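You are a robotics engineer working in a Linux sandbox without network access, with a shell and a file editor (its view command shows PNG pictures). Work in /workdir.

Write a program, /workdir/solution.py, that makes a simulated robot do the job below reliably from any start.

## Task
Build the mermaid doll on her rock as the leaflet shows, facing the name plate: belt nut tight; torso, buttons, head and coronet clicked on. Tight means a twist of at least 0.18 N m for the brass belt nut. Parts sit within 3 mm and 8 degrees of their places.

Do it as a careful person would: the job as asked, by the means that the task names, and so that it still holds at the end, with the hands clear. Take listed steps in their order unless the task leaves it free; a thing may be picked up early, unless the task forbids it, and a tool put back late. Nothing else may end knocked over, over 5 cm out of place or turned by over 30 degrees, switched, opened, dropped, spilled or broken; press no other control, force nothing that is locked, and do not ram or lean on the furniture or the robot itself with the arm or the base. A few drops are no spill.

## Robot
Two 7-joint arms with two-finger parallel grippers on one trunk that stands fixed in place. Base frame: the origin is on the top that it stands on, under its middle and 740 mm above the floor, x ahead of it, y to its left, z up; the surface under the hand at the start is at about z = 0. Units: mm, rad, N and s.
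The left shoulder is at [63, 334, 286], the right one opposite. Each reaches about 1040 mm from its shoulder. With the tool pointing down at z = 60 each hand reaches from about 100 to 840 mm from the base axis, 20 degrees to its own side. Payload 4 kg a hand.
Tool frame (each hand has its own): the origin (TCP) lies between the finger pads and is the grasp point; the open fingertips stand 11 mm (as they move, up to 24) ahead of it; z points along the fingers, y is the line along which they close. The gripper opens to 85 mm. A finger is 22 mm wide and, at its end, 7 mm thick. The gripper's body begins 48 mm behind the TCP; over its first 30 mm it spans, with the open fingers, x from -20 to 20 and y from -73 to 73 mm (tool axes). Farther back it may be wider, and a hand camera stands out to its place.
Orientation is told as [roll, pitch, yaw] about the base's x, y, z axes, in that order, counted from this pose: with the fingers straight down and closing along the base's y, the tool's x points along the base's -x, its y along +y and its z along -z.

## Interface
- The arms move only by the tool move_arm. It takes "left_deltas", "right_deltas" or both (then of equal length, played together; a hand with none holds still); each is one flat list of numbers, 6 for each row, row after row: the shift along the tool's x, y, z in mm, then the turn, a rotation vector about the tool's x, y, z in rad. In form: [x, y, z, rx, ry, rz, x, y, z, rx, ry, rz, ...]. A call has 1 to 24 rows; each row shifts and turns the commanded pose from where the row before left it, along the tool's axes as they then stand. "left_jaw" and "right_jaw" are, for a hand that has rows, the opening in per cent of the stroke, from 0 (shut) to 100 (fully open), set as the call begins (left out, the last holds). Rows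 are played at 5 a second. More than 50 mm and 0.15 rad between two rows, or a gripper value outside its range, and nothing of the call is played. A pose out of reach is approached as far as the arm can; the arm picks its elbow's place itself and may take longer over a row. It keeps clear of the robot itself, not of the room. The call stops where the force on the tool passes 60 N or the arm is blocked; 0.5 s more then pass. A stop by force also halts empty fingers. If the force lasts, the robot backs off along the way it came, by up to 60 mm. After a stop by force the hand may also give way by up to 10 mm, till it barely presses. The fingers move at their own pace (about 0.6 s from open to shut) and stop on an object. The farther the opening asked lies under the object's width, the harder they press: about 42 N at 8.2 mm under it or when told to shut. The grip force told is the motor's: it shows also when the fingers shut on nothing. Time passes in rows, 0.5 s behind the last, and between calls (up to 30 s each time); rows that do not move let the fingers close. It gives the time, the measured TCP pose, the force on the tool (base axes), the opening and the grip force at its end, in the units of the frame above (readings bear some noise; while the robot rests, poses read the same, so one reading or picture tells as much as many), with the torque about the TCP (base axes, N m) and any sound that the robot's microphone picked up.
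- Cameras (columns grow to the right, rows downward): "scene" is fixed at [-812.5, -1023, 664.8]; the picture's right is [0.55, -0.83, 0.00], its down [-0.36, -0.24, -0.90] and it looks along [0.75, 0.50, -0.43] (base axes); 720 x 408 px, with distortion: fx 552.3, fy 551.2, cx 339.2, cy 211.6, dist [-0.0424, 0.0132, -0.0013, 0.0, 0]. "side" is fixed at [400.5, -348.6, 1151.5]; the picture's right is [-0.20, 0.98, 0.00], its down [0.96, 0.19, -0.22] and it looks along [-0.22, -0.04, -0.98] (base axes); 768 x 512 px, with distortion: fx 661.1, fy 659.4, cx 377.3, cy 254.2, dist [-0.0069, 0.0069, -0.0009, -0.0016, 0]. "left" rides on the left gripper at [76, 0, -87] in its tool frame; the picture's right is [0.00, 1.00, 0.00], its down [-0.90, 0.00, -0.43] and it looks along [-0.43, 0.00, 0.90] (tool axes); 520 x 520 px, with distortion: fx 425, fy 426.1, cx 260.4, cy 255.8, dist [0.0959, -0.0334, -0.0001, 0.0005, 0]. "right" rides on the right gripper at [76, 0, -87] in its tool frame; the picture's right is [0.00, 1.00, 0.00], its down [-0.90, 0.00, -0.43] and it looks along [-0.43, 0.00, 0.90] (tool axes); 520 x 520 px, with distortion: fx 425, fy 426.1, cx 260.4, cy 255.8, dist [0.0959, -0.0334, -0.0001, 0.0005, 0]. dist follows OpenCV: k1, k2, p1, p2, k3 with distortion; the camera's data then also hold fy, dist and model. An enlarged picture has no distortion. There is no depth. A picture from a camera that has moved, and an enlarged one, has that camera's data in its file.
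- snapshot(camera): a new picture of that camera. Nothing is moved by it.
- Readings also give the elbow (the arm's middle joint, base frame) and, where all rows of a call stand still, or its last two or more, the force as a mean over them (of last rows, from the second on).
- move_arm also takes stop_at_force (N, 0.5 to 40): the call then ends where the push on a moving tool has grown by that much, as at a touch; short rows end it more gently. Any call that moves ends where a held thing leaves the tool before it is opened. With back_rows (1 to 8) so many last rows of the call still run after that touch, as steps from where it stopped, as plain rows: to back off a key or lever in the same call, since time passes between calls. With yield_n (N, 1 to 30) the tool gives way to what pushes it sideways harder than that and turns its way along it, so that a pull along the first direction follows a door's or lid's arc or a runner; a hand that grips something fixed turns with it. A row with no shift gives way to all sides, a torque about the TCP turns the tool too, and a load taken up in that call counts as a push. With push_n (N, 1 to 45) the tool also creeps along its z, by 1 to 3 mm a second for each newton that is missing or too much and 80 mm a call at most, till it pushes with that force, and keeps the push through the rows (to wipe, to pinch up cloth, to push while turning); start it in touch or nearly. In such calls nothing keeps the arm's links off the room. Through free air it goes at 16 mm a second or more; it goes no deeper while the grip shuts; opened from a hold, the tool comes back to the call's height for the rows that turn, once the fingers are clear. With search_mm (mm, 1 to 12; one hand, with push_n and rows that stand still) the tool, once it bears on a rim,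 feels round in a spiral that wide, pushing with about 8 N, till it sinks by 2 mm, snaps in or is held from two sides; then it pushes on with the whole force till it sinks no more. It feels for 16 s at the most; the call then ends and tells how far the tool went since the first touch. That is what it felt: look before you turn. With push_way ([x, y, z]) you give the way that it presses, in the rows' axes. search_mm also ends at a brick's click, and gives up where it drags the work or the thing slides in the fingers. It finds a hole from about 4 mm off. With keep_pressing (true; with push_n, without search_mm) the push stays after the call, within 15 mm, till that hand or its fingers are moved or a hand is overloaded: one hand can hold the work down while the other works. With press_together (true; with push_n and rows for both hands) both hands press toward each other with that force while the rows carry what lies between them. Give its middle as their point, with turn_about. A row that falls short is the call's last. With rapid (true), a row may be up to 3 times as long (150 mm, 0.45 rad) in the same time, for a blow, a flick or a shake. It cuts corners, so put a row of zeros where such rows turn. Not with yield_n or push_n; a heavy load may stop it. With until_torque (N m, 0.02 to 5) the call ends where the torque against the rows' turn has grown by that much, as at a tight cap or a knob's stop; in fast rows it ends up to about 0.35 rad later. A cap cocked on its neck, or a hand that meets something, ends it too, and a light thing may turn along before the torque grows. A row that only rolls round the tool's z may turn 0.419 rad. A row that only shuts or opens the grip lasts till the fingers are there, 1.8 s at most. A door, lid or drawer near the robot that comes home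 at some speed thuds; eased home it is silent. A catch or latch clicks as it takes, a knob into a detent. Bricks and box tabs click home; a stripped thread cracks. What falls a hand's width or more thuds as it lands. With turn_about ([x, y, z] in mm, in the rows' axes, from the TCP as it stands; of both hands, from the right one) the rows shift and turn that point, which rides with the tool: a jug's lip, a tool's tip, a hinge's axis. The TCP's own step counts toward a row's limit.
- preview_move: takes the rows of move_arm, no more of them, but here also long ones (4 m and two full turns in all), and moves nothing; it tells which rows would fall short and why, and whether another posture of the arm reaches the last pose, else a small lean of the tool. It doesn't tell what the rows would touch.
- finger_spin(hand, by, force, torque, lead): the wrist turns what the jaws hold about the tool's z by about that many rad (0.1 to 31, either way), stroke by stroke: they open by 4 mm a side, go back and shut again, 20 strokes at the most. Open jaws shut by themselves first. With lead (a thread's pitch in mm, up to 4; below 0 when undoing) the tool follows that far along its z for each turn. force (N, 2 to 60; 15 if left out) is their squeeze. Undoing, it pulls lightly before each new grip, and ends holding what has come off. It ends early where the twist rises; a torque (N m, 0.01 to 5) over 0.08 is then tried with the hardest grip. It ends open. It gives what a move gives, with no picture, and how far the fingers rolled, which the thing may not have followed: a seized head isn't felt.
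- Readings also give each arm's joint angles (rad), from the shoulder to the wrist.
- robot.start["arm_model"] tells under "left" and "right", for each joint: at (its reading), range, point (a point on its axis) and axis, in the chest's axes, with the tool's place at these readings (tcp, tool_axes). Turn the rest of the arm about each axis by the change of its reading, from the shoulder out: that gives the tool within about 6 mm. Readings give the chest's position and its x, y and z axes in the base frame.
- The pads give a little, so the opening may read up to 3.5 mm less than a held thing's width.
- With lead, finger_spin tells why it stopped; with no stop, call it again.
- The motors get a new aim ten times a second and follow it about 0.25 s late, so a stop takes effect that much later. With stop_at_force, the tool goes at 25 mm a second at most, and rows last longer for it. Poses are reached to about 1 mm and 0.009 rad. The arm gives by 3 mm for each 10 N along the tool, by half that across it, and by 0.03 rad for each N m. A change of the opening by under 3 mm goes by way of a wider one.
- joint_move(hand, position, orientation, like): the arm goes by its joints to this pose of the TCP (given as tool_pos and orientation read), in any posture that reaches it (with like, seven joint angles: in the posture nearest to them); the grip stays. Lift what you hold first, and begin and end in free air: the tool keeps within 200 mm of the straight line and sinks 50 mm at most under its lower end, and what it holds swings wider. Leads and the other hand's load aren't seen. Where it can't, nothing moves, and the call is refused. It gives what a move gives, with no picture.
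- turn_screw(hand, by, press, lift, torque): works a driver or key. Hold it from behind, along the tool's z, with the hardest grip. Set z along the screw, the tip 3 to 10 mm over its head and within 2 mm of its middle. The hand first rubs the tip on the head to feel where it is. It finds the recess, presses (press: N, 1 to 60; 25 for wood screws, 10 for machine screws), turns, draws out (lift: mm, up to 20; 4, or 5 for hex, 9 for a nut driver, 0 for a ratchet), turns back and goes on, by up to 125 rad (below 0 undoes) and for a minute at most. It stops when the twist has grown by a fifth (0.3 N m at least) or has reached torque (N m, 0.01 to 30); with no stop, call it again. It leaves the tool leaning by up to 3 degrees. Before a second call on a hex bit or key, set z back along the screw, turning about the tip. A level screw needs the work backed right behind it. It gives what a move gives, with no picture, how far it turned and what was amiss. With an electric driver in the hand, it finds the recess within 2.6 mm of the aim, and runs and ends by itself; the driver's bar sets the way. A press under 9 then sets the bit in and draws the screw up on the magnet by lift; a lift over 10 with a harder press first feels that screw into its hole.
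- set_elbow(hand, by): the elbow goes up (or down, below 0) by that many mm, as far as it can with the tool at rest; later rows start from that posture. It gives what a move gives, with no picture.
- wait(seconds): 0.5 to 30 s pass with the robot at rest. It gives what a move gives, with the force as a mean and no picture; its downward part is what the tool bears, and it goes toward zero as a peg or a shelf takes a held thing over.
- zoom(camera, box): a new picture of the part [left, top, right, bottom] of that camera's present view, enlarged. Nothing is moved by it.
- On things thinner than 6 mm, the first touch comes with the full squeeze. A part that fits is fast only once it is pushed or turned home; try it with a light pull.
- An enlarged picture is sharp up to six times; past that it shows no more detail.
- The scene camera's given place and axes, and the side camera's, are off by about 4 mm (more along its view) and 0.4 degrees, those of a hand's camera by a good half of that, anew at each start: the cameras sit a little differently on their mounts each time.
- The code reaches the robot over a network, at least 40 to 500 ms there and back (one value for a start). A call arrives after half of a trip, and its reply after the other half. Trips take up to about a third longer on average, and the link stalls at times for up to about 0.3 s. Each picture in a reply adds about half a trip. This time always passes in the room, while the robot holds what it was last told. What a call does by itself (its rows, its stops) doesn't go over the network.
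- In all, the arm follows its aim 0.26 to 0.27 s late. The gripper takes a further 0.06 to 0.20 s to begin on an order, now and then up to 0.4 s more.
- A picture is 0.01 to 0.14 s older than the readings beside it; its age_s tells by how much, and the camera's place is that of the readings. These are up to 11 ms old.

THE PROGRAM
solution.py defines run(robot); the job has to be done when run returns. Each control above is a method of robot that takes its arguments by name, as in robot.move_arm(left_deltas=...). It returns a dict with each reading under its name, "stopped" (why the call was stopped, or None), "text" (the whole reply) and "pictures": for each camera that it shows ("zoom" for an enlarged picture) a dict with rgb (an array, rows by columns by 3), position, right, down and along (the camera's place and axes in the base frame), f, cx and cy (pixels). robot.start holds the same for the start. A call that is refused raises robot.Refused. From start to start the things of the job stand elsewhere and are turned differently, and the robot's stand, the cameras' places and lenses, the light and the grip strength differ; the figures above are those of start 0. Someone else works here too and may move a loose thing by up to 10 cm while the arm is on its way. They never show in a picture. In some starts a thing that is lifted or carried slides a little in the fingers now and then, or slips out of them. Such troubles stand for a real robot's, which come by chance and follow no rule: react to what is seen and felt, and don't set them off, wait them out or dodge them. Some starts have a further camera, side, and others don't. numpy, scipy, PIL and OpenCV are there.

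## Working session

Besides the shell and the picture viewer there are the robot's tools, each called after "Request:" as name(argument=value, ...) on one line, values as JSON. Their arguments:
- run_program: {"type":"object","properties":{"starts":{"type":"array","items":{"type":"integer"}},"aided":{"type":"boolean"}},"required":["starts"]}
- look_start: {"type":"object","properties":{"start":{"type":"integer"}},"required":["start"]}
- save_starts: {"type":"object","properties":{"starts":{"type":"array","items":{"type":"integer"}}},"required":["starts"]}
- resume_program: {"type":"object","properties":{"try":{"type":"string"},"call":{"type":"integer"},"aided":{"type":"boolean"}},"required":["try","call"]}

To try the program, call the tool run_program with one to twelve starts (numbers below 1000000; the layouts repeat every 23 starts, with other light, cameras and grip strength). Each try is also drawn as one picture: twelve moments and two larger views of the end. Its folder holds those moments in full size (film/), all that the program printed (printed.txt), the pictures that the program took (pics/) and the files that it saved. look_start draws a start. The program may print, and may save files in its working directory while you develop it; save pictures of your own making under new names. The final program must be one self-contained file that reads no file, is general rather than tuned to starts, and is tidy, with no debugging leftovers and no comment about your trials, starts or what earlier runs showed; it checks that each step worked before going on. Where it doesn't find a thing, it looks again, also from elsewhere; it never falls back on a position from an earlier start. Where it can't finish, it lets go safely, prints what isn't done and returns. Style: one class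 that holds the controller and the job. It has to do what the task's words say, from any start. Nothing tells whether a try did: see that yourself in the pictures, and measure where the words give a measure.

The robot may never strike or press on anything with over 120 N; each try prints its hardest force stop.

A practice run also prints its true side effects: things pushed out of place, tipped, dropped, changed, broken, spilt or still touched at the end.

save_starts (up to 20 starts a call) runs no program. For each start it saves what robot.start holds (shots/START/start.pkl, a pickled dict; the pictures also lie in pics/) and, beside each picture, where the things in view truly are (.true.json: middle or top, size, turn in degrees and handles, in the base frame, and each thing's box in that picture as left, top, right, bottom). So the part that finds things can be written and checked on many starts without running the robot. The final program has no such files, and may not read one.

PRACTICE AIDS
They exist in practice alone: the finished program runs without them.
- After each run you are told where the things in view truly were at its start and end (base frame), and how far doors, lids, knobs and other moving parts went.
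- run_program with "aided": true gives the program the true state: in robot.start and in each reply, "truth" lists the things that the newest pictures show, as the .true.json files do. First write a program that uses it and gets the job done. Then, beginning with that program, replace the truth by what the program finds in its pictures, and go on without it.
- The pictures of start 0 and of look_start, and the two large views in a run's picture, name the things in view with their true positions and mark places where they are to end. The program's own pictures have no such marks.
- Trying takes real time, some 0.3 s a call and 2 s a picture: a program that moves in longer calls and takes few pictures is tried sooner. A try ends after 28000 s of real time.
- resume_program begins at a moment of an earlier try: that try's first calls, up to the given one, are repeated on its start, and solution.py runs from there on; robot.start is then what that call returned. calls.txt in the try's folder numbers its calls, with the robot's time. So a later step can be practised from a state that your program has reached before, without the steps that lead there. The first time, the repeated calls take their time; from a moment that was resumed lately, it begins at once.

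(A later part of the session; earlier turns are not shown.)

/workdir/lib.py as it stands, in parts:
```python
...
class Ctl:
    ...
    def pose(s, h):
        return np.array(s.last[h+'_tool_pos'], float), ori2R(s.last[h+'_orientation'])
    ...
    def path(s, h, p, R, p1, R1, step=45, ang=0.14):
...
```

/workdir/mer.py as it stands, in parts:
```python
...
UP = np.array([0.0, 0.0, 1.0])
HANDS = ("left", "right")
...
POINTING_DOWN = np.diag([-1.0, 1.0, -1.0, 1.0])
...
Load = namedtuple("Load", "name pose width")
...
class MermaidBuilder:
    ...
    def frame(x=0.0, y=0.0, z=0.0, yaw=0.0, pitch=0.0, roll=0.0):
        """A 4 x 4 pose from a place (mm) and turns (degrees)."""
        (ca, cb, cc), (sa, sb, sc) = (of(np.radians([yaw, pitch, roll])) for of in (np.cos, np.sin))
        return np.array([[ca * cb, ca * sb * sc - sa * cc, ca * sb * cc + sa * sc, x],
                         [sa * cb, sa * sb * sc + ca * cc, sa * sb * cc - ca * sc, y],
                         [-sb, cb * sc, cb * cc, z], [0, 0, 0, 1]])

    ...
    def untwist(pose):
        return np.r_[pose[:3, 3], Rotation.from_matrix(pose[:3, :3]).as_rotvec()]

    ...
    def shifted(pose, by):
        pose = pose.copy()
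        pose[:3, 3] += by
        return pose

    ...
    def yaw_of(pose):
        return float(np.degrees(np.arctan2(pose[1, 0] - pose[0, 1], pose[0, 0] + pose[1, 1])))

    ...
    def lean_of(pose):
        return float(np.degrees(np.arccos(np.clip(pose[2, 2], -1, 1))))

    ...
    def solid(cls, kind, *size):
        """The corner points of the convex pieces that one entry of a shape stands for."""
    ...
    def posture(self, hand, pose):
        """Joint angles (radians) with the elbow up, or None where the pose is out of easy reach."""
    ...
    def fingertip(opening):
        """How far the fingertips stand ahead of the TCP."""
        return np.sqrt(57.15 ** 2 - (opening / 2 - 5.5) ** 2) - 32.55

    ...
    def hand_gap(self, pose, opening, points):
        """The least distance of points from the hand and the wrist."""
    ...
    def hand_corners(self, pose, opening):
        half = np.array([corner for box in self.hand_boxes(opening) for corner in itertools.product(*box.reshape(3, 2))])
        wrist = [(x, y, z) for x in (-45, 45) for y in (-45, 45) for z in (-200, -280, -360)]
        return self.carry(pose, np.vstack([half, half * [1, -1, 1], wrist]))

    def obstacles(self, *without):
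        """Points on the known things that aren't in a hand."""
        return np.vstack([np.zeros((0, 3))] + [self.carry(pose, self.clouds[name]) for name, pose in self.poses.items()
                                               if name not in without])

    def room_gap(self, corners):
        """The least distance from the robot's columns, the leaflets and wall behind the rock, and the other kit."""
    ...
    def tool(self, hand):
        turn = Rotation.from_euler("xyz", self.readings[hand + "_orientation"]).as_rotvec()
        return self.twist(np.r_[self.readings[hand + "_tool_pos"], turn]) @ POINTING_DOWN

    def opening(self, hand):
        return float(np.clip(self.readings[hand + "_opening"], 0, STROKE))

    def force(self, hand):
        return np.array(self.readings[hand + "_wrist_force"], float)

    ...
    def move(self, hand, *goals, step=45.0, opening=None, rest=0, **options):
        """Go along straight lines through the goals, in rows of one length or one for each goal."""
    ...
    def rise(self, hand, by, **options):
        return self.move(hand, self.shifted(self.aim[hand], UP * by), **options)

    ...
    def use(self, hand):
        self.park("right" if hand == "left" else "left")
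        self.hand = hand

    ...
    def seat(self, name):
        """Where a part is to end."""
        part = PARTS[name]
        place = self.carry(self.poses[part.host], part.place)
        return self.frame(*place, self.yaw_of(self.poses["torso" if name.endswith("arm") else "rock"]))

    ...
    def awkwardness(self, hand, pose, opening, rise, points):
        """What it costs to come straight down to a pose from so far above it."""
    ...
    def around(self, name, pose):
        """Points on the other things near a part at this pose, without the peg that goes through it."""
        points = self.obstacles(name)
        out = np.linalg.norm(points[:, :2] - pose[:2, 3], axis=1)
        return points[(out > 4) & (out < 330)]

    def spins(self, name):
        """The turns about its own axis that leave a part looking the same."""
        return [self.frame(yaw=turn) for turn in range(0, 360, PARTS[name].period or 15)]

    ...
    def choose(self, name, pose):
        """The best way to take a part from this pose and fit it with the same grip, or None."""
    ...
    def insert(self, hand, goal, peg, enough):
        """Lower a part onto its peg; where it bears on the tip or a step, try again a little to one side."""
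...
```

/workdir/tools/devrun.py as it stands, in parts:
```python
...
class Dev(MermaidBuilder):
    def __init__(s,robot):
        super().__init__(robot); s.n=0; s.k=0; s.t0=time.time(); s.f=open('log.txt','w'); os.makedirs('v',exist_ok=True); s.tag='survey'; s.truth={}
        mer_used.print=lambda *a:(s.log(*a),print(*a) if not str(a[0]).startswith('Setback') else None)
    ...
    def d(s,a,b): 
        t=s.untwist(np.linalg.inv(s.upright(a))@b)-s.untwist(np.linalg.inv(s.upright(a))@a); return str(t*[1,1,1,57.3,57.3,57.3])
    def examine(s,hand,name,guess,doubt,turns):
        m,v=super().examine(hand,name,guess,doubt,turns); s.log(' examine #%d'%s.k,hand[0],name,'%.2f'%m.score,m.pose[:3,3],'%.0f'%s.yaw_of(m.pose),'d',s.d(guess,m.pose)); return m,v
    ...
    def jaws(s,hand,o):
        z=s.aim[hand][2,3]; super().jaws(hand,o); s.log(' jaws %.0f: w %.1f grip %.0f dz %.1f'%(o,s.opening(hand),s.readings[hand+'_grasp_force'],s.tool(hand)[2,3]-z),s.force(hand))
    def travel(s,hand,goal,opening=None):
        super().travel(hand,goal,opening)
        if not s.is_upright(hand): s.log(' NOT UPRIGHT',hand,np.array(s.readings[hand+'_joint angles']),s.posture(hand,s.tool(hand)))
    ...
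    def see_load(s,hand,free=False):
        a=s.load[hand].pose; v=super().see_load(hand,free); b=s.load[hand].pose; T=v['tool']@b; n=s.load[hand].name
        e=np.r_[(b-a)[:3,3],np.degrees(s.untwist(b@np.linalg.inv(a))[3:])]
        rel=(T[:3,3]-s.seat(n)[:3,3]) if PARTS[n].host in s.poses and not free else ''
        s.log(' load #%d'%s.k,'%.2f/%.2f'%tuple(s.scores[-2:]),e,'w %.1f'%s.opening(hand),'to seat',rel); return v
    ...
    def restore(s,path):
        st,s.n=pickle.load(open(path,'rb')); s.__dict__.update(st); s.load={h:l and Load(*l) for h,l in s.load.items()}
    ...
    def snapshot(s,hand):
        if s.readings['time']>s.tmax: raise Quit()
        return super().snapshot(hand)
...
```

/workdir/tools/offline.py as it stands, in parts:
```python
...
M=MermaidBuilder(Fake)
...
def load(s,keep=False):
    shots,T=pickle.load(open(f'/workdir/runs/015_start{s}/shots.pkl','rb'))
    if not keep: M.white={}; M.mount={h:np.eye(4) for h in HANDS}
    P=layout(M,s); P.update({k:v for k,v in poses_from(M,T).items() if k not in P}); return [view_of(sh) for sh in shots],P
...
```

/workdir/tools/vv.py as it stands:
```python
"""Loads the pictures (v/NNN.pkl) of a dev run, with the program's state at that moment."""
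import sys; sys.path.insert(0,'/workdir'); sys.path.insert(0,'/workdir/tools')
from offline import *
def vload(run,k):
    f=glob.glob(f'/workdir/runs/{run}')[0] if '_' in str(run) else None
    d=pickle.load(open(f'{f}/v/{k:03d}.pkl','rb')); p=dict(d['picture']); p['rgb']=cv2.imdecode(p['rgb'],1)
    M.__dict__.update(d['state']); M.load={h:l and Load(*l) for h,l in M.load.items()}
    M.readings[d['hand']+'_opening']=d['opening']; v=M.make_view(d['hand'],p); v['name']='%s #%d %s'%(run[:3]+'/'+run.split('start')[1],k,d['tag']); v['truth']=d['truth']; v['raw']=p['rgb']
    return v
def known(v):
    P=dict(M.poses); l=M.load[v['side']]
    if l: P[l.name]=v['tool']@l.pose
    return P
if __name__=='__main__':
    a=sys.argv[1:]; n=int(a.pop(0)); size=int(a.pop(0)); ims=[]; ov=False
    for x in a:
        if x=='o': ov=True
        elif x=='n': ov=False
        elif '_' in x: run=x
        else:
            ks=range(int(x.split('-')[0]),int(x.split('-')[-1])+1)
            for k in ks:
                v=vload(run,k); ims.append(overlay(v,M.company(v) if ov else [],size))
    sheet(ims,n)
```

```bash
cd /workdir; W=420 ./lg 019_start5 '== starfish'; echo; W=420 ./lg 019_start22 '== starfish'
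```

```text
[75 166s] == starfish real 210 cpu 24
[75 166s] grasp starfish right cost 12 tilt -0 w 40
[81 189s] examine #35 r starfish 0.71 [265.2 340.7 0 ] 12 d [-0.1 -0.3 0 0 0 -0.2]
[83 193s] examine #36 r starfish 0.65 [265.1 341.2 0 ] 12 d [ 0 0.5 0 0 0 0 ]
[85 197s] jaws 0: w 0.0 grip 18 dz 13.2 [-0.3 0 13.2]
[85 197s] Setback: the fingers did not shut on the starfish.
[86 198s] jaws 9: w 10.3 grip 1 dz 0.4 [ 0.3 -0.1 -0.2]
[87 202s] == starfish real 248 cpu 25
[87 202s] grasp starfish right cost 9 tilt -0 w 40
[88 204s] short [261.7 337.5 94.3] [260 334.3 80.7] [ 1.3 1.2 0 0.6 0 1.4 -0.5] [ 1.3 1.2 0 0.6 0 1.4 -0.4] time: 203.5
left_tool_pos: [-9.8, 590.5, 430.1]
left_orientation: [-0.002, 0.002, -1.309]
left_wrist_force: [0.4, 0.0, -0.1]
left_mean force: [-0.02, -0.14, 0.32]
left_torque: [0.01, 0.03, -0.01]
left_opening: 85.2
left_grasp_force: 0.0
left_joint angles: [-1.747, -0.105, 0.075, 1.562, 0.01, 1.682, 
[88 204s] Setback: the right hand fell short.
[89 205s] jaws 61: w 61.0 grip 0 dz 0.0 [-0.9 0.4 0.7]
[90 208s] == starfish real 254 cpu 25
[90 208s] grasp starfish right cost 9 tilt -0 w 40
[91 210s] ['travel'] move_arm {'right hand out of reach, approached as far as the arm can': 'row 2 (row 2: joint 4 at its end (1 is at the shoulder); short by 11.0 mm and 0.0 rad)'} F [0 0 0.3] w 61.0 z 211.8
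[94 221s] examine #37 r starfish 0.77 [263.2 343.8 0 ] 13 d [-1.4 2.9 0 0 0 0.8]
[96 224s] examine #38 r starfish 0.76 [262.9 344. 0 ] 12 d [-0.2 0.2 0 0 0 -0.3]
[98 228s] jaws 0: w 12.6 grip 28 dz 11.6 [-0.6 -0.6 13.2]
[98 228s] Setback: the fingers did not shut on the starfish.
[99 230s] jaws 22: w 21.8 grip 0 dz 1.7 [-0.2 0 -0.4]
[100 234s] == starfish real 283 cpu 26
[100 234s] grasp starfish right cost 9 tilt -0 w 40
[102 235s] examine #39 r starfish 0.78 [263.1 343.8 0 ] 7 d [ 0.2 -0.2 0 0 0 -5.7]
[104 238s] examine #40 r starfish 0.77 [263.2 343.6 0 ] 6 d [ 0 -0.1 0 0 0 -0.2]
[106 242s] jaws 0: w 12.3 grip 28 dz 11.8 [-0.3 1.1 12.3]
[106 242s] Setback: the fingers did not shut on the starfish.
[107 244s] jaws 21: w 20.6 grip 0 dz 1.5 [-0.4 0 -0.1]
[108 248s] == starfish real 300 cpu 27
[108 248s] grasp starfish right cost 9 tilt -0 w 40
[109 249s] short [268.1 344.2 94.3] [266.7 342.1 82.2] [ 1.3 1.2 -0.1 0.5 0.1 1.5 2. ] [1.3 1.2 0 0.5 0 1.5 2. ] time: 249.3
left_tool_pos: [-9.8, 590.5, 430.1]
left_orientation: [-0.002, 0.002, -1.309]
left_wrist_force: [-0.2, -0.7, -0.1]
left_mean force: [-0.09, -0.46, 0.26]
left_torque: [0.0, 0.01, -0.02]
left_opening: 85.2
left_grasp_force: 0.1
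left_joint angles: [-1.745, -0.105, 0.077, 1.562, 0.01, 1.682,
[109 249s] Setback: the right hand fell short.
[110 250s] jaws 61: w 61.1 grip 0 dz 0.2 [ 0.8 -0.4 0.2]
[111 254s] == starfish real 305 cpu 27
[111 254s] grasp starfish right cost 10 tilt -12 w 40
[112 255s] ['travel'] move_arm {'right hand out of reach, approached as far as the arm can': 'row 2 (row 2: joint 4 at its end (1 is at the shoulder); short by 36.0 mm and 0.0 rad)'} F [ 0 -0.1 -0.2] w 61.1 z 185.5
[115 268s] examine #41 r starfish 0.74 [261.1 346. 0 ] 11 d [-1.8 2.6 0 0 0 5. ]
[117 272s] examine #42 r starfish 0.71 [261. 345.9 0 ] 11 d [-0.1 -0.1 0 0 0 0 ]
[119 276s] jaws 0: w 12.6 grip 28 dz 12.0 [-1. -1.8 14. ]
[119 276s] Setback: the fingers did not shut on the starfish.
[120 278s] jaws 22: w 21.9 grip 0 dz 1.0 [-0.1 -0.4 -0.3]
[124 296s] Not done: starfish, seaweed, coral, fin, purple tail section, blue tail section, teal tail section, green tail section, frill, nut, torso, right arm, left arm, right button, left button, necklace, head, wig, coronet.
[124 296s] END real 345 cpu 28

[85 204s] == starfish real 250 cpu 28
[85 204s] grasp starfish left cost 23 tilt 12 w 40
[86 208s] NOT UPRIGHT right [-1.2 -0.1 0.5 1.6 0.1 1.7 -0.1] [-1.9 -0.1 0 1.6 0 1.7 0 ]
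[89 222s] examine #39 l starfish 0.77 [ 180.8 -193.3 0 ] 30 d [ 0.3 -0.1 0 0 0 -0.3]
[91 226s] examine #40 l starfish 0.75 [ 180.9 -193.6 0 ] 30 d [0 -0.2 0 0 0 0.1]
[93 230s] jaws 0: w 0.0 grip 34 dz 11.2 [ 0.7 -0.6 16.3]
[93 230s] Setback: the fingers did not shut on the starfish.
[94 233s] jaws 9: w 9.9 grip 0 dz 0.4 [ 0.4 0.8 -0.8]
[95 236s] == starfish real 285 cpu 29
[95 236s] grasp starfish left cost 20 tilt 12 w 40
[96 238s] short [ 181.8 -194.4 96.1] [ 178.8 -190.4 84.7] [ 1.3 0.9 0 1.2 -0.1 1.2 -0.5] [ 1.3 0.9 0 1.2 -0.1 1.2 -0.5] time: 238.1
left_tool_pos: [178.8, -190.4, 84.7]
left_orientation: [-0.009, -0.222, 2.414]
left_wrist_force: [0.5, 0.3, 0.2]
left_mean force: [-0.37, 0.6, -0.27]
left_torque: [0.01, -0.02, -0.01]
left_opening: 52.4
left_grasp_force: 0.0
left_joint angles: [1.267, 0.885, -0.028, 1.243, -0.094, 1.21, 
[96 238s] Setback: the left hand fell short.
[97 239s] jaws 61: w 61.5 grip 0 dz 0.0 [0.4 0.7 0.2]
[98 243s] == starfish real 291 cpu 29
[98 243s] grasp starfish left cost 23 tilt -12 w 40
[102 258s] examine #41 l starfish 0.80 [ 175.4 -188.5 0 ] 30 d [-2.2 7.2 0 0 0 0.1]
[102 258s] Setback: the starfish has moved.
[103 260s] jaws 62: w 61.6 grip 0 dz 0.0 [0.3 0.1 0.6]
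[104 263s] == starfish real 308 cpu 30
[104 263s] grasp starfish left cost 28 tilt -12 w 40
[106 268s] examine #42 l starfish 0.79 [ 174.6 -188.4 0 ] 31 d [-0.6 0.5 0 0 0 0.3]
[108 272s] examine #43 l starfish 0.78 [ 174.3 -188.5 0 ] 30 d [-0.3 0.1 0 0 0 -0.1]
[110 276s] jaws 0: w 40.0 grip 43 dz -0.0 [ 0.3 -0.5 -0.1]
[111 276s] load #44 0.73/0.73 [-0.3 0.5 -0.2 -1.1 -0.5 0 ] w 40.0 to seat 
[113 281s] Setback: the starfish can't be fitted with this grip.
[114 284s] == starfish real 334 cpu 31
[114 284s] Setback: the starfish can't be fitted with this grip.
[115 285s] ['recover'] row 1: the held thing left the tool {'heard': 'thud'} F [0.8 0.3 1.2] w 0.0 z 168.7
[115 285s] == starfish real 335 cpu 31
[115 285s] Setback: the starfish can't be fitted with this grip.
[116 287s] jaws 9: w 10.1 grip 0 dz -0.4 [-0.2 0.9 0.3]
[120 305s] Not done: starfish, seaweed, coral, fin, purple tail section, blue tail section, teal tail section, green tail section, frill, nut, torso, right arm, left arm, right button, left button, necklace, head, wig, coronet.
[120 305s] END real 350 cpu 31
```

```bash
cd /workdir; cat > solution.py <<'E'
import sys; sys.path.insert(0,'/workdir/tools')
from devrun import *
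def run(robot):
    s=Dev(robot); s.restore('/workdir/runs/019_start5/state_starfish_75.pkl'); h='left'; n='starfish'
    s.use('right'); h='right'
    def grip(kind,floor,tilt):
        sin,cos=np.sin(np.radians(abs(tilt))),np.cos(np.radians(tilt))
        if kind=='tip': x,w,cross=5.7,40,6*bool(tilt)
        else: x,w,cross=20.5,10,0
        for c in (0,180):
            tip=s.frame(x,0,floor+(11-cross)*sin,c,-tilt)@POINTING_DOWN
            yield tip@s.frame(-np.sign(tilt)*cross,0,-s.fingertip(w)),w
    for rep in range(3):
      for kind,floor,ask,tilt in (('tip',0.0,0,0),('tip',0.0,36,0),('tip',1.6,36,0),('arm',1.6,0,0),('tip',0,0,-12),('tip',0,36,-12),('arm',1.6,0,-12)):
        try:
            pts=s.around(n,s.poses[n])
            c,_,g,w=min((s.awkwardness(h,s.poses[n]@sp@g,w+12,50,pts)+3*np.linalg.norm(s.untwist(np.linalg.inv(s.aim[h])@s.poses[n]@sp@g)[3:]),k,sp@g,w) for k,(sp,(g,w)) in enumerate(itertools.product(s.spins(n),grip(kind,floor,tilt))))
            s.travel(h,s.shifted(s.poses[n]@g,UP*40),w+12)
            for height,doubt in ((14,25),(0,3)):
                m,v=s.examine(h,n,s.poses[n],doubt,(0,-12,12,-24,24,36)); s.poses[n]=m.pose; s.aim[h]=v['tool']
                goal=s.shifted(m.pose@g,UP*height); s.move(h,s.shifted(goal,UP*max(v['tool'][2,3]-goal[2,3]-8,0)),goal,step=5 if height else 3,stop_at_force=7,rest=2)
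            e=(s.tool(h)-goal)[:3,3]; f0=s.force(h); s.jaws(h,ask); w1=s.opening(h); dz=s.tool(h)[2,3]-goal[2,3]; f=s.force(h); gf=s.readings[h+'_grasp_force']
            out=''
            if abs(w1-w)<5 and dz<4:
                s.load[h]=Load(n,np.linalg.inv(s.tool(h))@s.poses.pop(n),w); s.see_load(h,True); a=s.load[h].pose
                s.rise(h,25,step=10); s.rise(h,-20,step=20,rest=3)
                try:
                    s.see_load(h); out='held w %.1f'%s.opening(h)+s.d(a,s.load[h].pose)+' lean %.1f'%s.lean_of(s.tool(h)@s.load[h].pose)
                except Setback: out='LOST'
                s.rise(h,-5,step=2,stop_at_force=4); P=s.tool(h)@s.load[h].pose; s.poses[n]=s.frame(*P[:2,3],0,s.yaw_of(P)); s.load[h]=None
            s.jaws(h,w+14); s.rise(h,40,rest=2); s.aim[h]=s.tool(h)
            print(kind,floor,ask,tilt,'err',e,'w %.1f g %.0f dz %.1f fz %.1f>%.1f'%(w1,gf,dz,f0[2],f[2]),out)
        except Setback as ex: print(kind,floor,ask,tilt,ex); s.rise(h,30,rest=2); s.aim[h]=s.tool(h)
E
python3 -c "
import pickle;d=pickle.load(open('shots/1/start.pkl','rb'));print([j['range'] for j in d['arm_model']['left']['joints']] if 'joints' in d['arm_model']['left'] else d['arm_model']['left'])"
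```

```text
{'at': [2.04151, -0.63687, 1.45752, 1.76575, 0.63582, 1.47952, 2.46336], 'range': [[-3.05433, 3.05433], [-2.19911, 2.19911], [-3.05433, 3.05433], [0.03491, 2.53073], [-3.05433, 3.05433], [-2.04204, 2.04204], [-3.05433, 3.05433]], 'point': [[60.0, 330.0, -128.3], [64.8, 327.6, 0.0], [127.2, 436.2, 169.2], [181.0, 543.5, 342.1], [339.8, 409.1, 327.1], [421.9, 342.9, 317.6], [422.0, 342.7, 150.1]], 'axis': [[0.0, 0.0, -1.0], [0.8912, -0.4536, 0.0], [0.2697, 0.53, 0.804], [0.4631, 0.6606, -0.5909], [0.776, -0.6243, -0.0898], [0.6269, 0.7791, 0.0008], [0.0016, -0.0003, -1.0]], 'slides': [False, False, False, False, False, False, False], 'tcp': [422.3, 342.6, 8.1], 'tool_axes': [[-1.0, -0.0008, -0.0016], [-0.0008, 1.0, -0.0003], [0.0016, -0.0003, -1.0]]}
```

Request:
resume_program(try="019_start5", call=75)

```text
start 5: the program crashed; ended at 193 s after 5 calls; force stops 0; side effects: none; picture: runs/020_start5/film.png
truly, at the start (base frame, mm): display rock middle [279.0, 101.0, 88.0], turned -99.0 degrees; pink tail fin middle [152.0, 229.0, 6.0], turned -104.0 degrees; purple tail section middle [236.0, 478.0, 12.0], turned -134.0 degrees; blue tail section middle [452.0, 266.0, 12.0], turned -99.0 degrees; teal tail section middle [394.0, 346.0, 12.0], turned -99.0 degrees; green tail section middle [371.0, 264.0, 12.0], turned -99.0 degrees; yellow hip frill middle [474.0, 344.0, 5.0], turned -99.0 degrees; right doll arm middle [351.0, -127.0, 53.0], turned -111.0 degrees; left doll arm middle [325.0, -194.0, 53.0], turned -111.0 degrees; pearl necklace middle [186.0, -118.0, 12.0], turned -111.0 degrees; red yarn wig middle [248.0, -199.0, 47.0], turned -111.0 degrees; red coral middle [320.0, 357.0, 31.0], turned -99.0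 degrees; felt seaweed middle [166.0, 380.0, 35.0], turned -83.0 degrees; orange starfish middle [264.0, 340.0, 7.0], turned -132.0 degrees; white sea urchin middle [500.0, 423.0, 10.0], turned -98.0 degrees; brass belt nut middle [416.0, 424.0, 6.0], turned -99.0 degrees
truly, at the end (base frame, mm): display rock middle [279.0, 101.0, 88.0], turned -99.0 degrees; pink tail fin middle [152.0, 229.0, 6.0], turned -104.0 degrees; purple tail section middle [236.0, 478.0, 12.0], turned -134.0 degrees; blue tail section middle [452.0, 266.0, 12.0], turned -99.0 degrees; teal tail section middle [394.0, 346.0, 12.0], turned -99.0 degrees; green tail section middle [371.0, 264.0, 12.0], turned -99.0 degrees; yellow hip frill middle [474.0, 344.0, 5.0], turned -99.0 degrees; right doll arm middle [351.0, -127.0, 53.0], turned -111.0 degrees; left doll arm middle [325.0, -194.0, 53.0], turned -111.0 degrees; pearl necklace middle [186.0, -118.0, 12.0], turned -111.0 degrees; red yarn wig middle [248.0, -199.0, 47.0], turned -111.0 degrees; red coral middle [320.0, 357.0, 31.0], turned -99.0 degrees; felt seaweed middle [166.0, 380.0, 35.0], turned -83.0 degrees; orange starfish middle [264.0, 340.0, 7.0], turned -132.0 degrees; white sea urchin middle [239.0, 36.0, 38.0], turned -77.0 degrees; brass belt nut middle [416.0, 424.0, 6.0], turned -99.0 degrees
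Traceback (most recent call last):
  File "solution.py", line 20, in run
    m,v=s.examine(h,n,s.poses[n],doubt,(0,-12,12,-24,24,36)); s.poses[n]=m.pose; s.aim[h]=v['tool']
        ~~~~~~~~~^^^^^^^^^^^^^^^^^^^^^^^^^^^^^^^^^^^^^^^^^^^
  File "/workdir/tools/devrun.py", line 34, in examine
    m,v=super().examine(hand,name,guess,doubt,turns); s.log(' examine #%d'%s.k,hand[0],name,'%.2f'%m.score,m.pose[:3,3],'%.0f'%s.yaw_of(m.pose),'d',s.d(guess,m.pose)); return m,v
        ~~~~~~~~~~~~~~~^^^^^^^^^^^^^^^^^^^^^^^^^^^^^
  File "/workdir/runs/020_start5/mer_used.py", line 994, in examine
    view = self.close_up(hand, self.carry(guess, self.clouds[name]), doubt + 5)
  File "/workdir/runs/020_start5/mer_used.py", line 531, in close_up
    lens = self.robot.start["pictures"][hand]
           ~~~~~~~~~~~~~~~~~~~~~~~~~~~~^^^^^^
KeyError: 'right'
```

```bash
cd /workdir; python3 - <<'E'
p='tools/devrun.py'; s=open(p).read()
s=s.replace("""        super().__init__(robot); s.n=0;""","""        if 'left_tool_pos' not in robot.start: robot.start.update(robot.wait(seconds=0.5))
        if not all(h in robot.start.get('pictures',{}) for h in HANDS): robot.start['pictures']={h:robot.snapshot(camera=h)['pictures'][h] for h in HANDS}
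        super().__init__(robot); s.n=0;""")
open(p,'w').write(s)
E
```

```text
(no output)
```

Request:
resume_program(try="019_start5", call=75)

```text
start 5: the program ran to its end; ended at 498 s after 256 calls; force stops 0; side effects: none; picture: runs/021_start5/film.png
truly, at the start (base frame, mm): display rock middle [279.0, 101.0, 88.0], turned -99.0 degrees; pink tail fin middle [152.0, 229.0, 6.0], turned -104.0 degrees; purple tail section middle [236.0, 478.0, 12.0], turned -134.0 degrees; blue tail section middle [452.0, 266.0, 12.0], turned -99.0 degrees; teal tail section middle [394.0, 346.0, 12.0], turned -99.0 degrees; green tail section middle [371.0, 264.0, 12.0], turned -99.0 degrees; yellow hip frill middle [474.0, 344.0, 5.0], turned -99.0 degrees; right doll arm middle [351.0, -127.0, 53.0], turned -111.0 degrees; left doll arm middle [325.0, -194.0, 53.0], turned -111.0 degrees; pearl necklace middle [186.0, -118.0, 12.0], turned -111.0 degrees; red yarn wig middle [248.0, -199.0, 47.0], turned -111.0 degrees; red coral middle [320.0, 357.0, 31.0], turned -99.0 degrees; felt seaweed middle [166.0, 380.0, 35.0], turned -83.0 degrees; orange starfish middle [264.0, 340.0, 7.0], turned -132.0 degrees; white sea urchin middle [500.0, 423.0, 10.0], turned -98.0 degrees; brass belt nut middle [416.0, 424.0, 6.0], turned -99.0 degrees
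truly, at the end (base frame, mm): display rock middle [279.0, 101.0, 88.0], turned -99.0 degrees; pink tail fin middle [152.0, 229.0, 6.0], turned -104.0 degrees; purple tail section middle [236.0, 478.0, 12.0], turned -134.0 degrees; blue tail section middle [452.0, 266.0, 12.0], turned -99.0 degrees; teal tail section middle [394.0, 346.0, 12.0], turned -99.0 degrees; green tail section middle [371.0, 264.0, 12.0], turned -99.0 degrees; yellow hip frill middle [474.0, 344.0, 5.0], turned -99.0 degrees; right doll arm middle [351.0, -127.0, 53.0], turned -111.0 degrees; left doll arm middle [325.0, -194.0, 53.0], turned -111.0 degrees; pearl necklace middle [186.0, -118.0, 12.0], turned -111.0 degrees; red yarn wig middle [248.0, -199.0, 47.0], turned -111.0 degrees; red coral middle [324.0, 356.0, 31.0], turned -101.0 degrees; felt seaweed middle [166.0, 380.0, 35.0], turned -83.0 degrees; orange starfish middle [308.0, 380.0, 7.0], turned 118.0 degrees; white sea urchin middle [239.0, 36.0, 38.0], turned -77.0 degrees; brass belt nut middle [416.0, 424.0, 6.0], turned -99.0 degrees
tip 0.0 0 0 err [0.4 0.3 0.2] w 40.0 g 28 dz 0.1 fz 0.1>0.1 held w 40.0[ 0.1 -0.  -0.   0.1 -0.  -0. ] lean 0.2
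tip 0.0 36 0 err [ 0.2  0.7 -0.5] w 40.0 g 13 dz -0.1 fz -0.2>0.2 held w 40.0[ 0.  -0.1 -0.  -0.   0.2  0. ] lean 0.5
tip 1.6 36 0 err [-0.1  2.  -1. ] w 40.0 g 14 dz -0.5 fz -0.3>0.3 held w 40.0[-0.   0.1 -0.   0.4 -0.2 -0.1] lean 0.6
arm 1.6 0 0 err [ 0.6  0.3 -0.4] w 11.0 g 28 dz -0.3 fz 0.0>-0.4 held w 11.0[-0.  -0.  -0.  -0.  -0.   0.1] lean 0.6
tip 0 0 -12 err [-0.   0.8 -0.5] w 40.2 g 28 dz -0.1 fz -0.5>-0.1 held w 40.2[ 0.  0. -0. -0. -0. -0.] lean 1.7
tip 0 36 -12 err [-0.8  1.1 -0.6] w 40.0 g 14 dz -0.0 fz 0.7>2.8 held w 40.0[ 0.1  0.  -0.  -0.1  0.   0. ] lean 1.1
arm 1.6 0 -12 err [ 0.5  0.1 -0.1] w 10.4 g 27 dz 0.2 fz 0.1>0.3 held w 10.4[-0.  0.  0. -0.  0. -0.] lean 0.3
tip 0.0 0 0 err [-0.1 -0.1 -0. ] w 40.0 g 27 dz 0.2 fz 0.5>-0.5 held w 40.0[-0.   0.  -0.   0.   0.  -0.2] lean 0.7
tip 0.0 36 0 err [0.3 0.5 0.2] w 40.0 g 13 dz 0.4 fz 0.4>0.8 held w 40.0[-0.1  0.  -0.   0.1 -0.   0.1] lean 1.2
tip 1.6 36 0 err [-0.   0.8  0.1] w 39.9 g 13 dz 0.4 fz 0.0>-0.1 held w 36.8[1.  0.4 1.2 3.  1.  8.7] lean 5.9
arm 1.6 0 0 err [0.5 0.5 0.1] w 10.3 g 29 dz -0.7 fz 1.2>-0.4 held w 10.0[ 0.4 -0.5 -0.4 -0.8 -1.3  0.3] lean 1.0
tip 0 0 -12 err [ 0.8  0.1 -0. ] w 39.6 g 28 dz 0.2 fz 0.0>0.4 held w 39.6[ 0.1 -0.  -0.  -0.1 -0.  -0.1] lean 0.5
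tip 0 36 -12 err [-0.3 -0.5 -0.4] w 40.2 g 13 dz -0.0 fz 0.3>0.3 held w 40.2[ 0.   0.  -0.  -0.1 -0.  -0. ] lean 0.4
arm 1.6 0 -12 err [ 0.8  1.1 -0.5] w 0.1 g 20 dz -0.2 fz -0.2>0.2 
tip 0.0 0 0 err [ 0.3 -0.8 -1.1] w 0.0 g 21 dz 1.3 fz -0.4>4.3 
tip 0.0 36 0 err [-0.2  1.4 -0. ] w 36.0 g 0 dz 0.4 fz -0.1>0.1 held w 36.0[-0.  0.  0. -0.  0. -0.] lean 0.2
tip 1.6 36 0 err [ 0.4  0.9 -0. ] w 35.5 g 0 dz -0.0 fz 0.7>-0.5 held w 35.9[ 0.  0.  0.  0. -0.  0.] lean 0.0
arm 1.6 0 0 err [ 1.2  0.5 -0.1] w 0.1 g 23 dz 0.0 fz -0.9>-0.2 
tip 0 0 -12 err [ 0.1  0.9 -0.2] w 0.0 g 23 dz 1.1 fz -0.3>3.1 
tip 0 36 -12 err [ 0.4  0.7 -1.1] w 36.4 g 1 dz 0.4 fz -0.5>2.0 held w 36.2[-0. -0.  0.  0. -0.  0.] lean 0.1
arm 1.6 0 -12 err [0.1 0.4 0.4] w 0.0 g 22 dz 0.5 fz 0.1>0.0
```

```bash
cd /workdir; grep examine runs/021_start5/log.txt | cut -c1-110 | sed -n 19,32p; python3 tools/vv.py 4 380 021_start5 o 15 16 43-52
```

```text
[198 331s]  examine #37 r starfish 0.74 [267.1 343.3  -0. ] 15 d [-0.6 -0.8 -0.   0.  -0.   0.1]
[200 334s]  examine #38 r starfish 0.73 [267.  343.4   0. ] 15 d [-0.   0.1  0.   0.  -0.   0.1]
[211 346s]  examine #41 r starfish 0.74 [268.2 343.9  -0. ] 19 d [ 0.3 -0.1 -0.   0.   0.   2.7]
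[213 349s]  examine #42 r starfish 0.70 [267.9 343.9   0. ] 19 d [-0.2  0.1  0.  -0.  -0.   0.2]
[226 371s]  examine #45 r starfish 0.75 [268.1 344.8   0. ] 19 d [-0.9 -0.8  0.  -0.   0.   0.7]
[228 374s]  examine #46 r starfish 0.71 [268.1 344.9   0. ] 19 d [-0.   0.1  0.  -0.   0.   0.1]
[239 387s]  examine #49 r starfish 0.72 [269.1 344.1   0. ] 19 d [-1.  -1.2  0.  -0.   0.   0.1]
[241 390s]  examine #50 r starfish 0.70 [269.2 344.2   0. ] 19 d [ 0.1  0.1  0.  -0.   0.   0. ]
[252 402s]  examine #53 r starfish 0.79 [269.5 344.    0. ] 19 d [-0.6 -0.5  0.  -0.  -0.   0.1]
[254 405s]  examine #54 r starfish 0.75 [269.5 344.    0. ] 19 d [-0.  -0.   0.  -0.   0.  -0.1]
[260 413s]  examine #55 r starfish 0.00 [269.4 344.1   0. ] 19 d [-0.   0.1 -0.  -0.   0.   0.1]
[262 416s]  examine #56 r starfish 0.00 [269.4 344.    0. ] 19 d [-0.  -0.   0.   0.   0.   0.1]
[268 424s]  examine #57 r starfish 0.00 [269.3 344.1   0. ] 19 d [-0.   0.1 -0.  -0.  -0.   0.1]
[270 427s]  examine #58 r starfish 0.00 [269.4 344.1   0. ] 19 d [ 0.1 -0.  -0.   0.   0.  -0.1]
```

View /tmp/g.png

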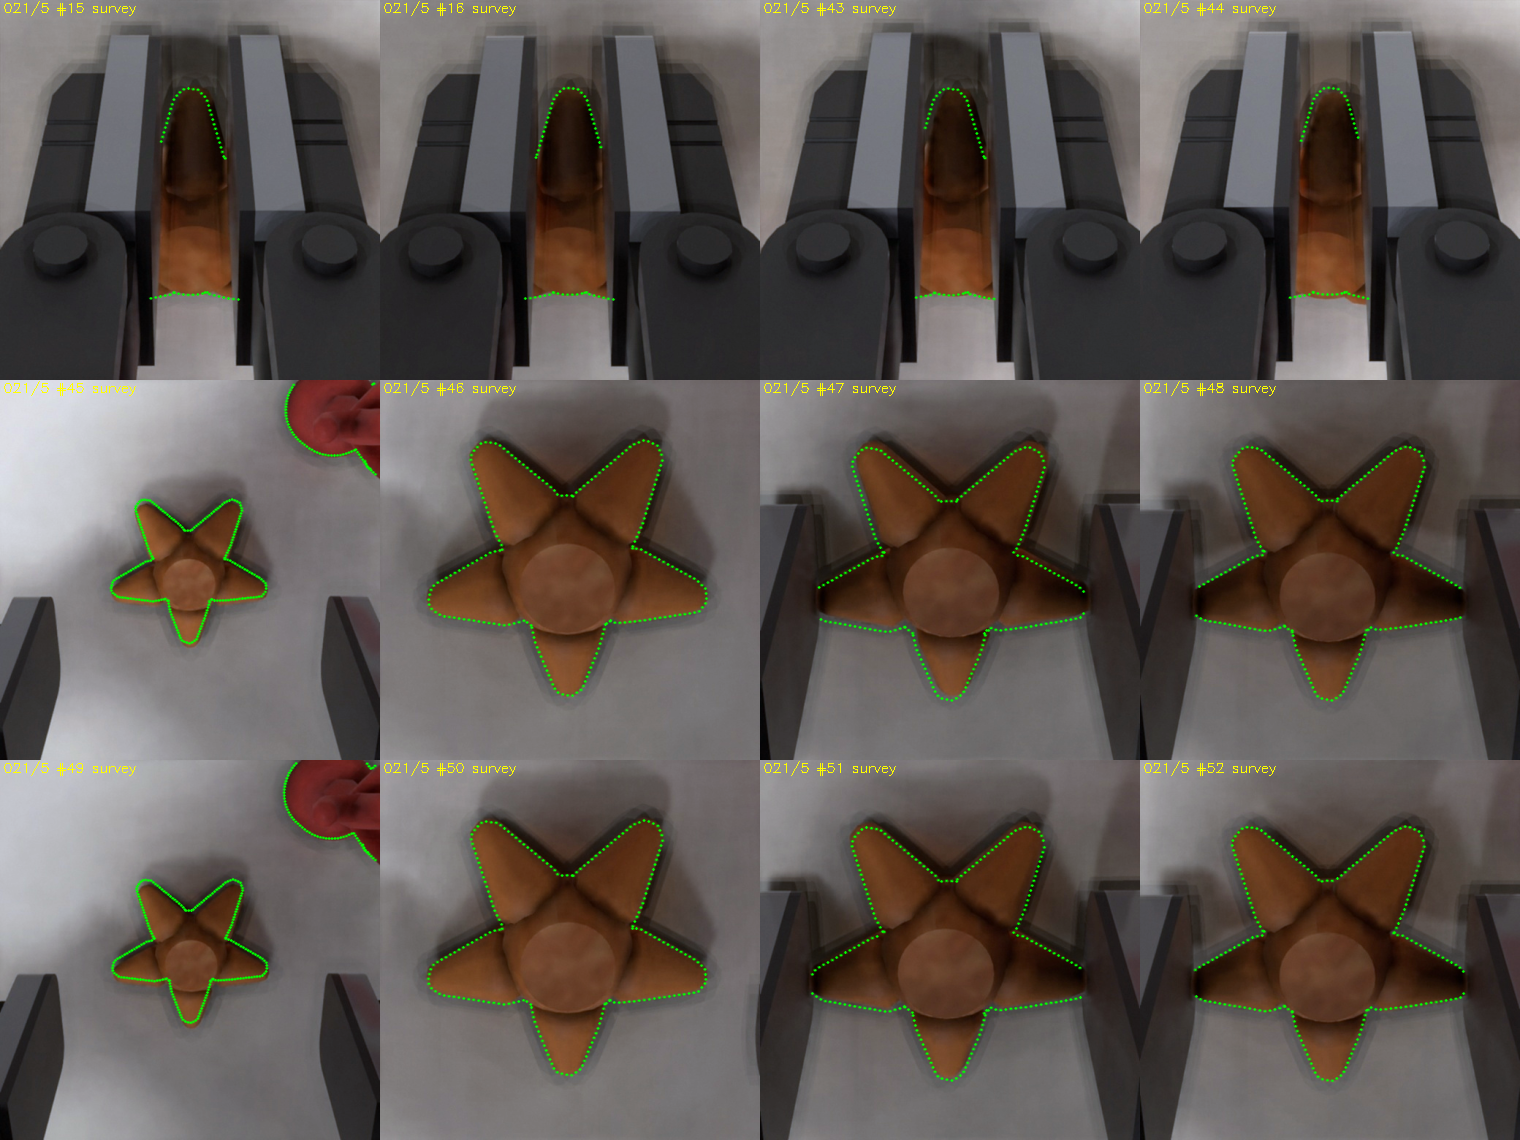

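```bash
cd /workdir
cat > /tmp/t9.py <<'E'
import sys; sys.path.insert(0,'/workdir/tools')
from vv import *
def st(f):
    d,n=pickle.load(open(sorted(glob.glob(f))[0],'rb')); M.__dict__.update(d); M.load={h:l and Load(*l) for h,l in M.load.items()}
def why(h,T,w,pts):
    reach=T[:3,3]-WRIST*T[:3,2]-SHOULDER[h]; c=M.hand_corners(T,w)
    q=M.posture(h,T)
    return 'len %.0f out %.0f room %.0f hand %.1f'%(np.linalg.norm(reach),np.hypot(*reach[:2]),M.room_gap(c),M.hand_gap(T,w,pts[pts[:,2]>c[:,2].min()-0.3])),q
for f in ('runs/019_start2/state_seaweed_131.pkl','runs/019_start22/state_starfish_114.pkl'):
    st(f); h=M.hand; n,held,w=M.load[h]; g=np.linalg.inv(held); pts=M.around(n,M.seat(n))
    for sp in M.spins(n):
        print(n,[why(h,M.shifted(M.seat(n)@sp@g,UP*z),w+8,pts) for z in (0,50)])
st('runs/019_start1/state_purple_tail_section_206.pkl'); n='purple tail section'; c=M.choose(n,M.poses[n]); T=M.shifted(M.poses[n]@c.grip,UP*70); pts=M.obstacles()
for z in range(0,260,40): print(z,why('right',M.shifted(T,UP*z),85,pts))
print(M.aim['right'][:3,3],T)
E
python3 /tmp/t9.py
```

```text
seaweed [('len 250 out 240 room 114 hand -4.6', None), ('len 268 out 240 room 114 hand -0.1', array([-0.5,  0.3,  0. ,  2.5,  0.6,  0.5,  0.8]))]
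starfish [('len 791 out 788 room 12 hand 1.3', None), ('len 797 out 788 room 12 hand 7.7', None)]
starfish [('len 733 out 730 room 9 hand 1.4', None), ('len 740 out 730 room 9 hand 2.2', None)]
starfish [('len 679 out 675 room 1 hand 12.8', array([ 1.4,  1.1, -0. ,  0.8, -0.1,  1. ,  0.4])), ('len 686 out 675 room 1 hand 29.7', array([ 1.4,  1.1, -0. ,  0.7, -0.1,  1.1,  0.4]))]
starfish [('len 708 out 704 room -11 hand 24.1', array([ 1.5,  1.2, -0. ,  0.6,  0.2,  1.3, -1. ])), ('len 715 out 704 room 2 hand 23.9', array([ 1.5,  1.2, -0. ,  0.5,  0.2,  1.4, -1. ]))]
starfish [('len 776 out 773 room 4 hand 4.6', None), ('len 782 out 773 room 4 hand 8.8', None)]
0 ('len 678 out 671 room 12 hand 30.0', array([ 1.3,  1.1,  0. ,  0.8, -0.4,  1. ,  1. ]))
40 ('len 685 out 671 room 12 hand 30.0', array([ 1.3,  1. ,  0. ,  0.7, -0.3,  1.1,  0.9]))
80 ('len 694 out 671 room 12 hand 30.0', array([ 1.3,  1. ,  0. ,  0.7, -0.3,  1.2,  0.9]))
120 ('len 706 out 671 room 12 hand 30.0', array([ 1.3,  1. ,  0. ,  0.6, -0.3,  1.3,  0.9]))
160 ('len 719 out 671 room 12 hand 30.0', None)
200 ('len 735 out 671 room 12 hand 30.0', None)
240 ('len 752 out 671 room 13 hand 30.0', None)
[272.6  95.4 277.9] [[ -0.5   0.9  -0.2 185.9]
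 [  0.8   0.5   0.4 422.7]
 [  0.4   0.   -0.9 103.2]
 [  0.    0.    0.    1. ]]
```

```bash
cd /workdir; cat tools/refine.py; ls runs/009_start1 | head -80 | tr '\n' ' '; grep -h 'examine.*seaweed\|load #5[01]' runs/019_start2/log.txt; python3 tools/vv.py 4 380 019_start1 n 48 49 57 019_start2 49 50 51 017_start1 58 56
```

```text
import sys; sys.path.insert(0,'/workdir'); sys.path.insert(0,'/workdir/tools')
from dev import *
import glob, copy
from model0 import S,POSE
def getp(e):
    return [x for a in e for x in getp(a)] if isinstance(e,(list,tuple)) else [e] if isinstance(e,float) else []
def setp(e,it):
    return type(e)(setp(a,it) for a in e) if isinstance(e,(list,tuple)) else float(next(it)) if isinstance(e,float) else e
def refine(name,views,ent,pose,pspread,spans=(3,2,1.5,1,1,0.8,0.8),sig=2.0,others=()):
    p0=np.array(getp(ent)); n=len(p0); nv=len(views)
    x=np.zeros(n+6+3*nv); sp=np.r_[np.full(n,sig),np.maximum(np.array(pspread)*np.repeat([1,np.pi/180],3),1e-5),np.full(3*nv,0.2)]
    def pts(x): return [p for c,*e in setp(ent,iter(p0+x[:n])) for p in M.solid(*e)]
    for span in spans:
        sh=M.shape(setp(ent,iter(p0+x[:n]))); T=pose@M.twist(x[n:n+6]); P=pts(x); off=np.cumsum([0]+[len(p) for p in P]); P=np.vstack(P)
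        dP=[(np.vstack(pts(x+e*0.01))-P)/0.01 for e in np.eye(len(x))[:n]]
        rows=[];O=[];Wt=[]
        for k,v in enumerate(views):
            Tk=M.shifted(T,x[n+6+3*k:n+9+3*k]); L=M.outline(v,sh,Tk,others)
            if len(L['points'])<4: continue
            wh,w=M.edges(v,L,span); src=L['source']; a=off[src[:,0].astype(int)]+src[:,1].astype(int); b=off[src[:,0].astype(int)]+src[:,2].astype(int); t=src[:,3:]
            seen=M.carry(v['inverse']@Tk,L['points']); pull=np.c_[L['normals'],-(L['normals']*seen[:,:2]).sum(1)/seen[:,2]]*v['f']/seen[:,2:]/L['scale']
            pw=pull@v['inverse'][:3,:3]; pl=pw@T[:3,:3]; J=np.zeros((len(a),len(x)))
            for i in range(n): J[:,i]=((dP[i][a]*(1-t)+dP[i][b]*t)*pl).sum(1)
            J[:,n:n+3]=pl; J[:,n+3:n+6]=np.cross(L['points'],pl); J[:,n+6+3*k:n+9+3*k]=pw
            rows.append(J);O.append(wh/L['scale']);Wt.append(w)
        J,O,Wt=map(np.concatenate,(rows,O,Wt)); st=np.zeros(len(x))
        for s in np.maximum(np.array([.6,.5,.4,.3,.25])*span,0.2):
            be=Wt*np.exp(-.5*((O-(J@st)[:,None])/s)**2); tot=be.sum(1); tr=tot/(tot+.25)/s**2/4; aim=(be*O).sum(1)/(tot+1e-9)
            st=np.linalg.solve((J.T*tr)@J+np.diag(sp**-2.*(1+2)),J.T@(tr*aim)-x/sp**2)
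        x+=st
    score=(Wt*np.exp(-.5*((O-(J@st)[:,None])/.3)**2)).max(1).mean()
    return setp(ent,iter((p0+x[:n]).round(1))),pose@M.twist(x[n:n+6]),score
def vs(name):
    pats={'rock':['rock_?','rockl_?','rodtop_?']}.get(name,[name+'_?'])
    return [sview(os.path.basename(f)[:-4]) for p in pats for f in sorted(glob.glob(f'/workdir/runs/009_start1/{p}.pkl'))]
if __name__=='__main__':
    out=pickle.load(open('/workdir/tools/models.pkl','rb')) if os.path.exists('/workdir/tools/models.pkl') else {}
    ims=[]
    for name in sys.argv[1:]:
        V=vs(name); sp=[2,2,0,0,0,{'frill':8,'neck':8,'crown':8,'rock':1}.get(name,0)]
        if name=='rarm': sp=[2,2,0,0,0,0]
        T=M.frame(*POSE[name]); 
        if name=='rarm': T=T@M.frame(pitch=-3,roll=2.5); sp=[2,2,1,3,3,0]
        if name=='wig': sp=[.3,.3,0,0,0,0]
        e,T,sc=refine(name,V,S[name],T,sp)
        out[name]=(e,T); print(name,'%.2f'%sc,T[:3,3].round(1),Rot.from_matrix(T[:3,:3]).as_euler('ZYX',degrees=True).round(1),e)
        sh=M.shape(e); ims+=[overlay(v,[(sh,T)],260) for v in (V[1:4] if len(V)>3 else V+V)[:3]] if name!='rock' else [overlay(V[i],[(sh,T)],260) for i in (1,5,8)]
    pickle.dump(out,open('/workdir/tools/models.pkl','wb')); sheet(ims,6)
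above_0.pkl above_0.png blue_0.pkl blue_0.png blue_1.pkl blue_1.png blue_2.pkl blue_2.png butt_0.pkl butt_0.png butt_1.pkl butt_1.png butt_2.pkl butt_2.png butt_3.pkl butt_3.png butt_4.pkl butt_4.png calls.txt coral_0.pkl coral_0.png coral_1.pkl coral_1.png coral_2.pkl coral_2.png coral_3.pkl coral_3.png coral_4.pkl coral_4.png crown_0.pkl crown_0.png crown_1.pkl crown_1.png crown_2.pkl crown_2.png crown_3.pkl crown_3.png crown_4.pkl crown_4.png film film.png fin_1.pkl fin_1.png fin_2.pkl fin_2.png final_0.pkl final_0.png finalb_0.pkl finalb_0.png frill_0.pkl frill_0.png frill_1.pkl frill_1.png frill_2.pkl frill_2.png green_0.pkl green_0.png green_1.pkl green_1.png green_2.pkl green_2.png head_0.pkl head_0.png head_1.pkl head_1.png head_2.pkl head_2.png head_3.pkl head_3.png head_4.pkl head_4.png larm_0.pkl larm_0.png larm_1.pkl larm_1.png larm_2.pkl larm_2.png larm_3.pkl larm_3.png larm_4.pkl [32 74s]  examine #14 r seaweed 0.61 [151.3 -95.1   0. ] -73 d [ -3.6   1.4   0.   -0.   -0.  -25.2]
[123 306s]  examine #49 r seaweed 0.47 [152.  -95.3   0. ] -93 d [  0.4   0.6  -0.   -0.    0.  -20.2]
[125 310s]  examine #50 r seaweed 0.50 [151.6 -95.4   0. ] -86 d [ 0.1 -0.4  0.  -0.   0.   7.8]
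[128 315s]  load #51 0.22/0.45 [-2.6  0.   3.6  2.8  4.3 -1.1] w 20.8 to seat 
```

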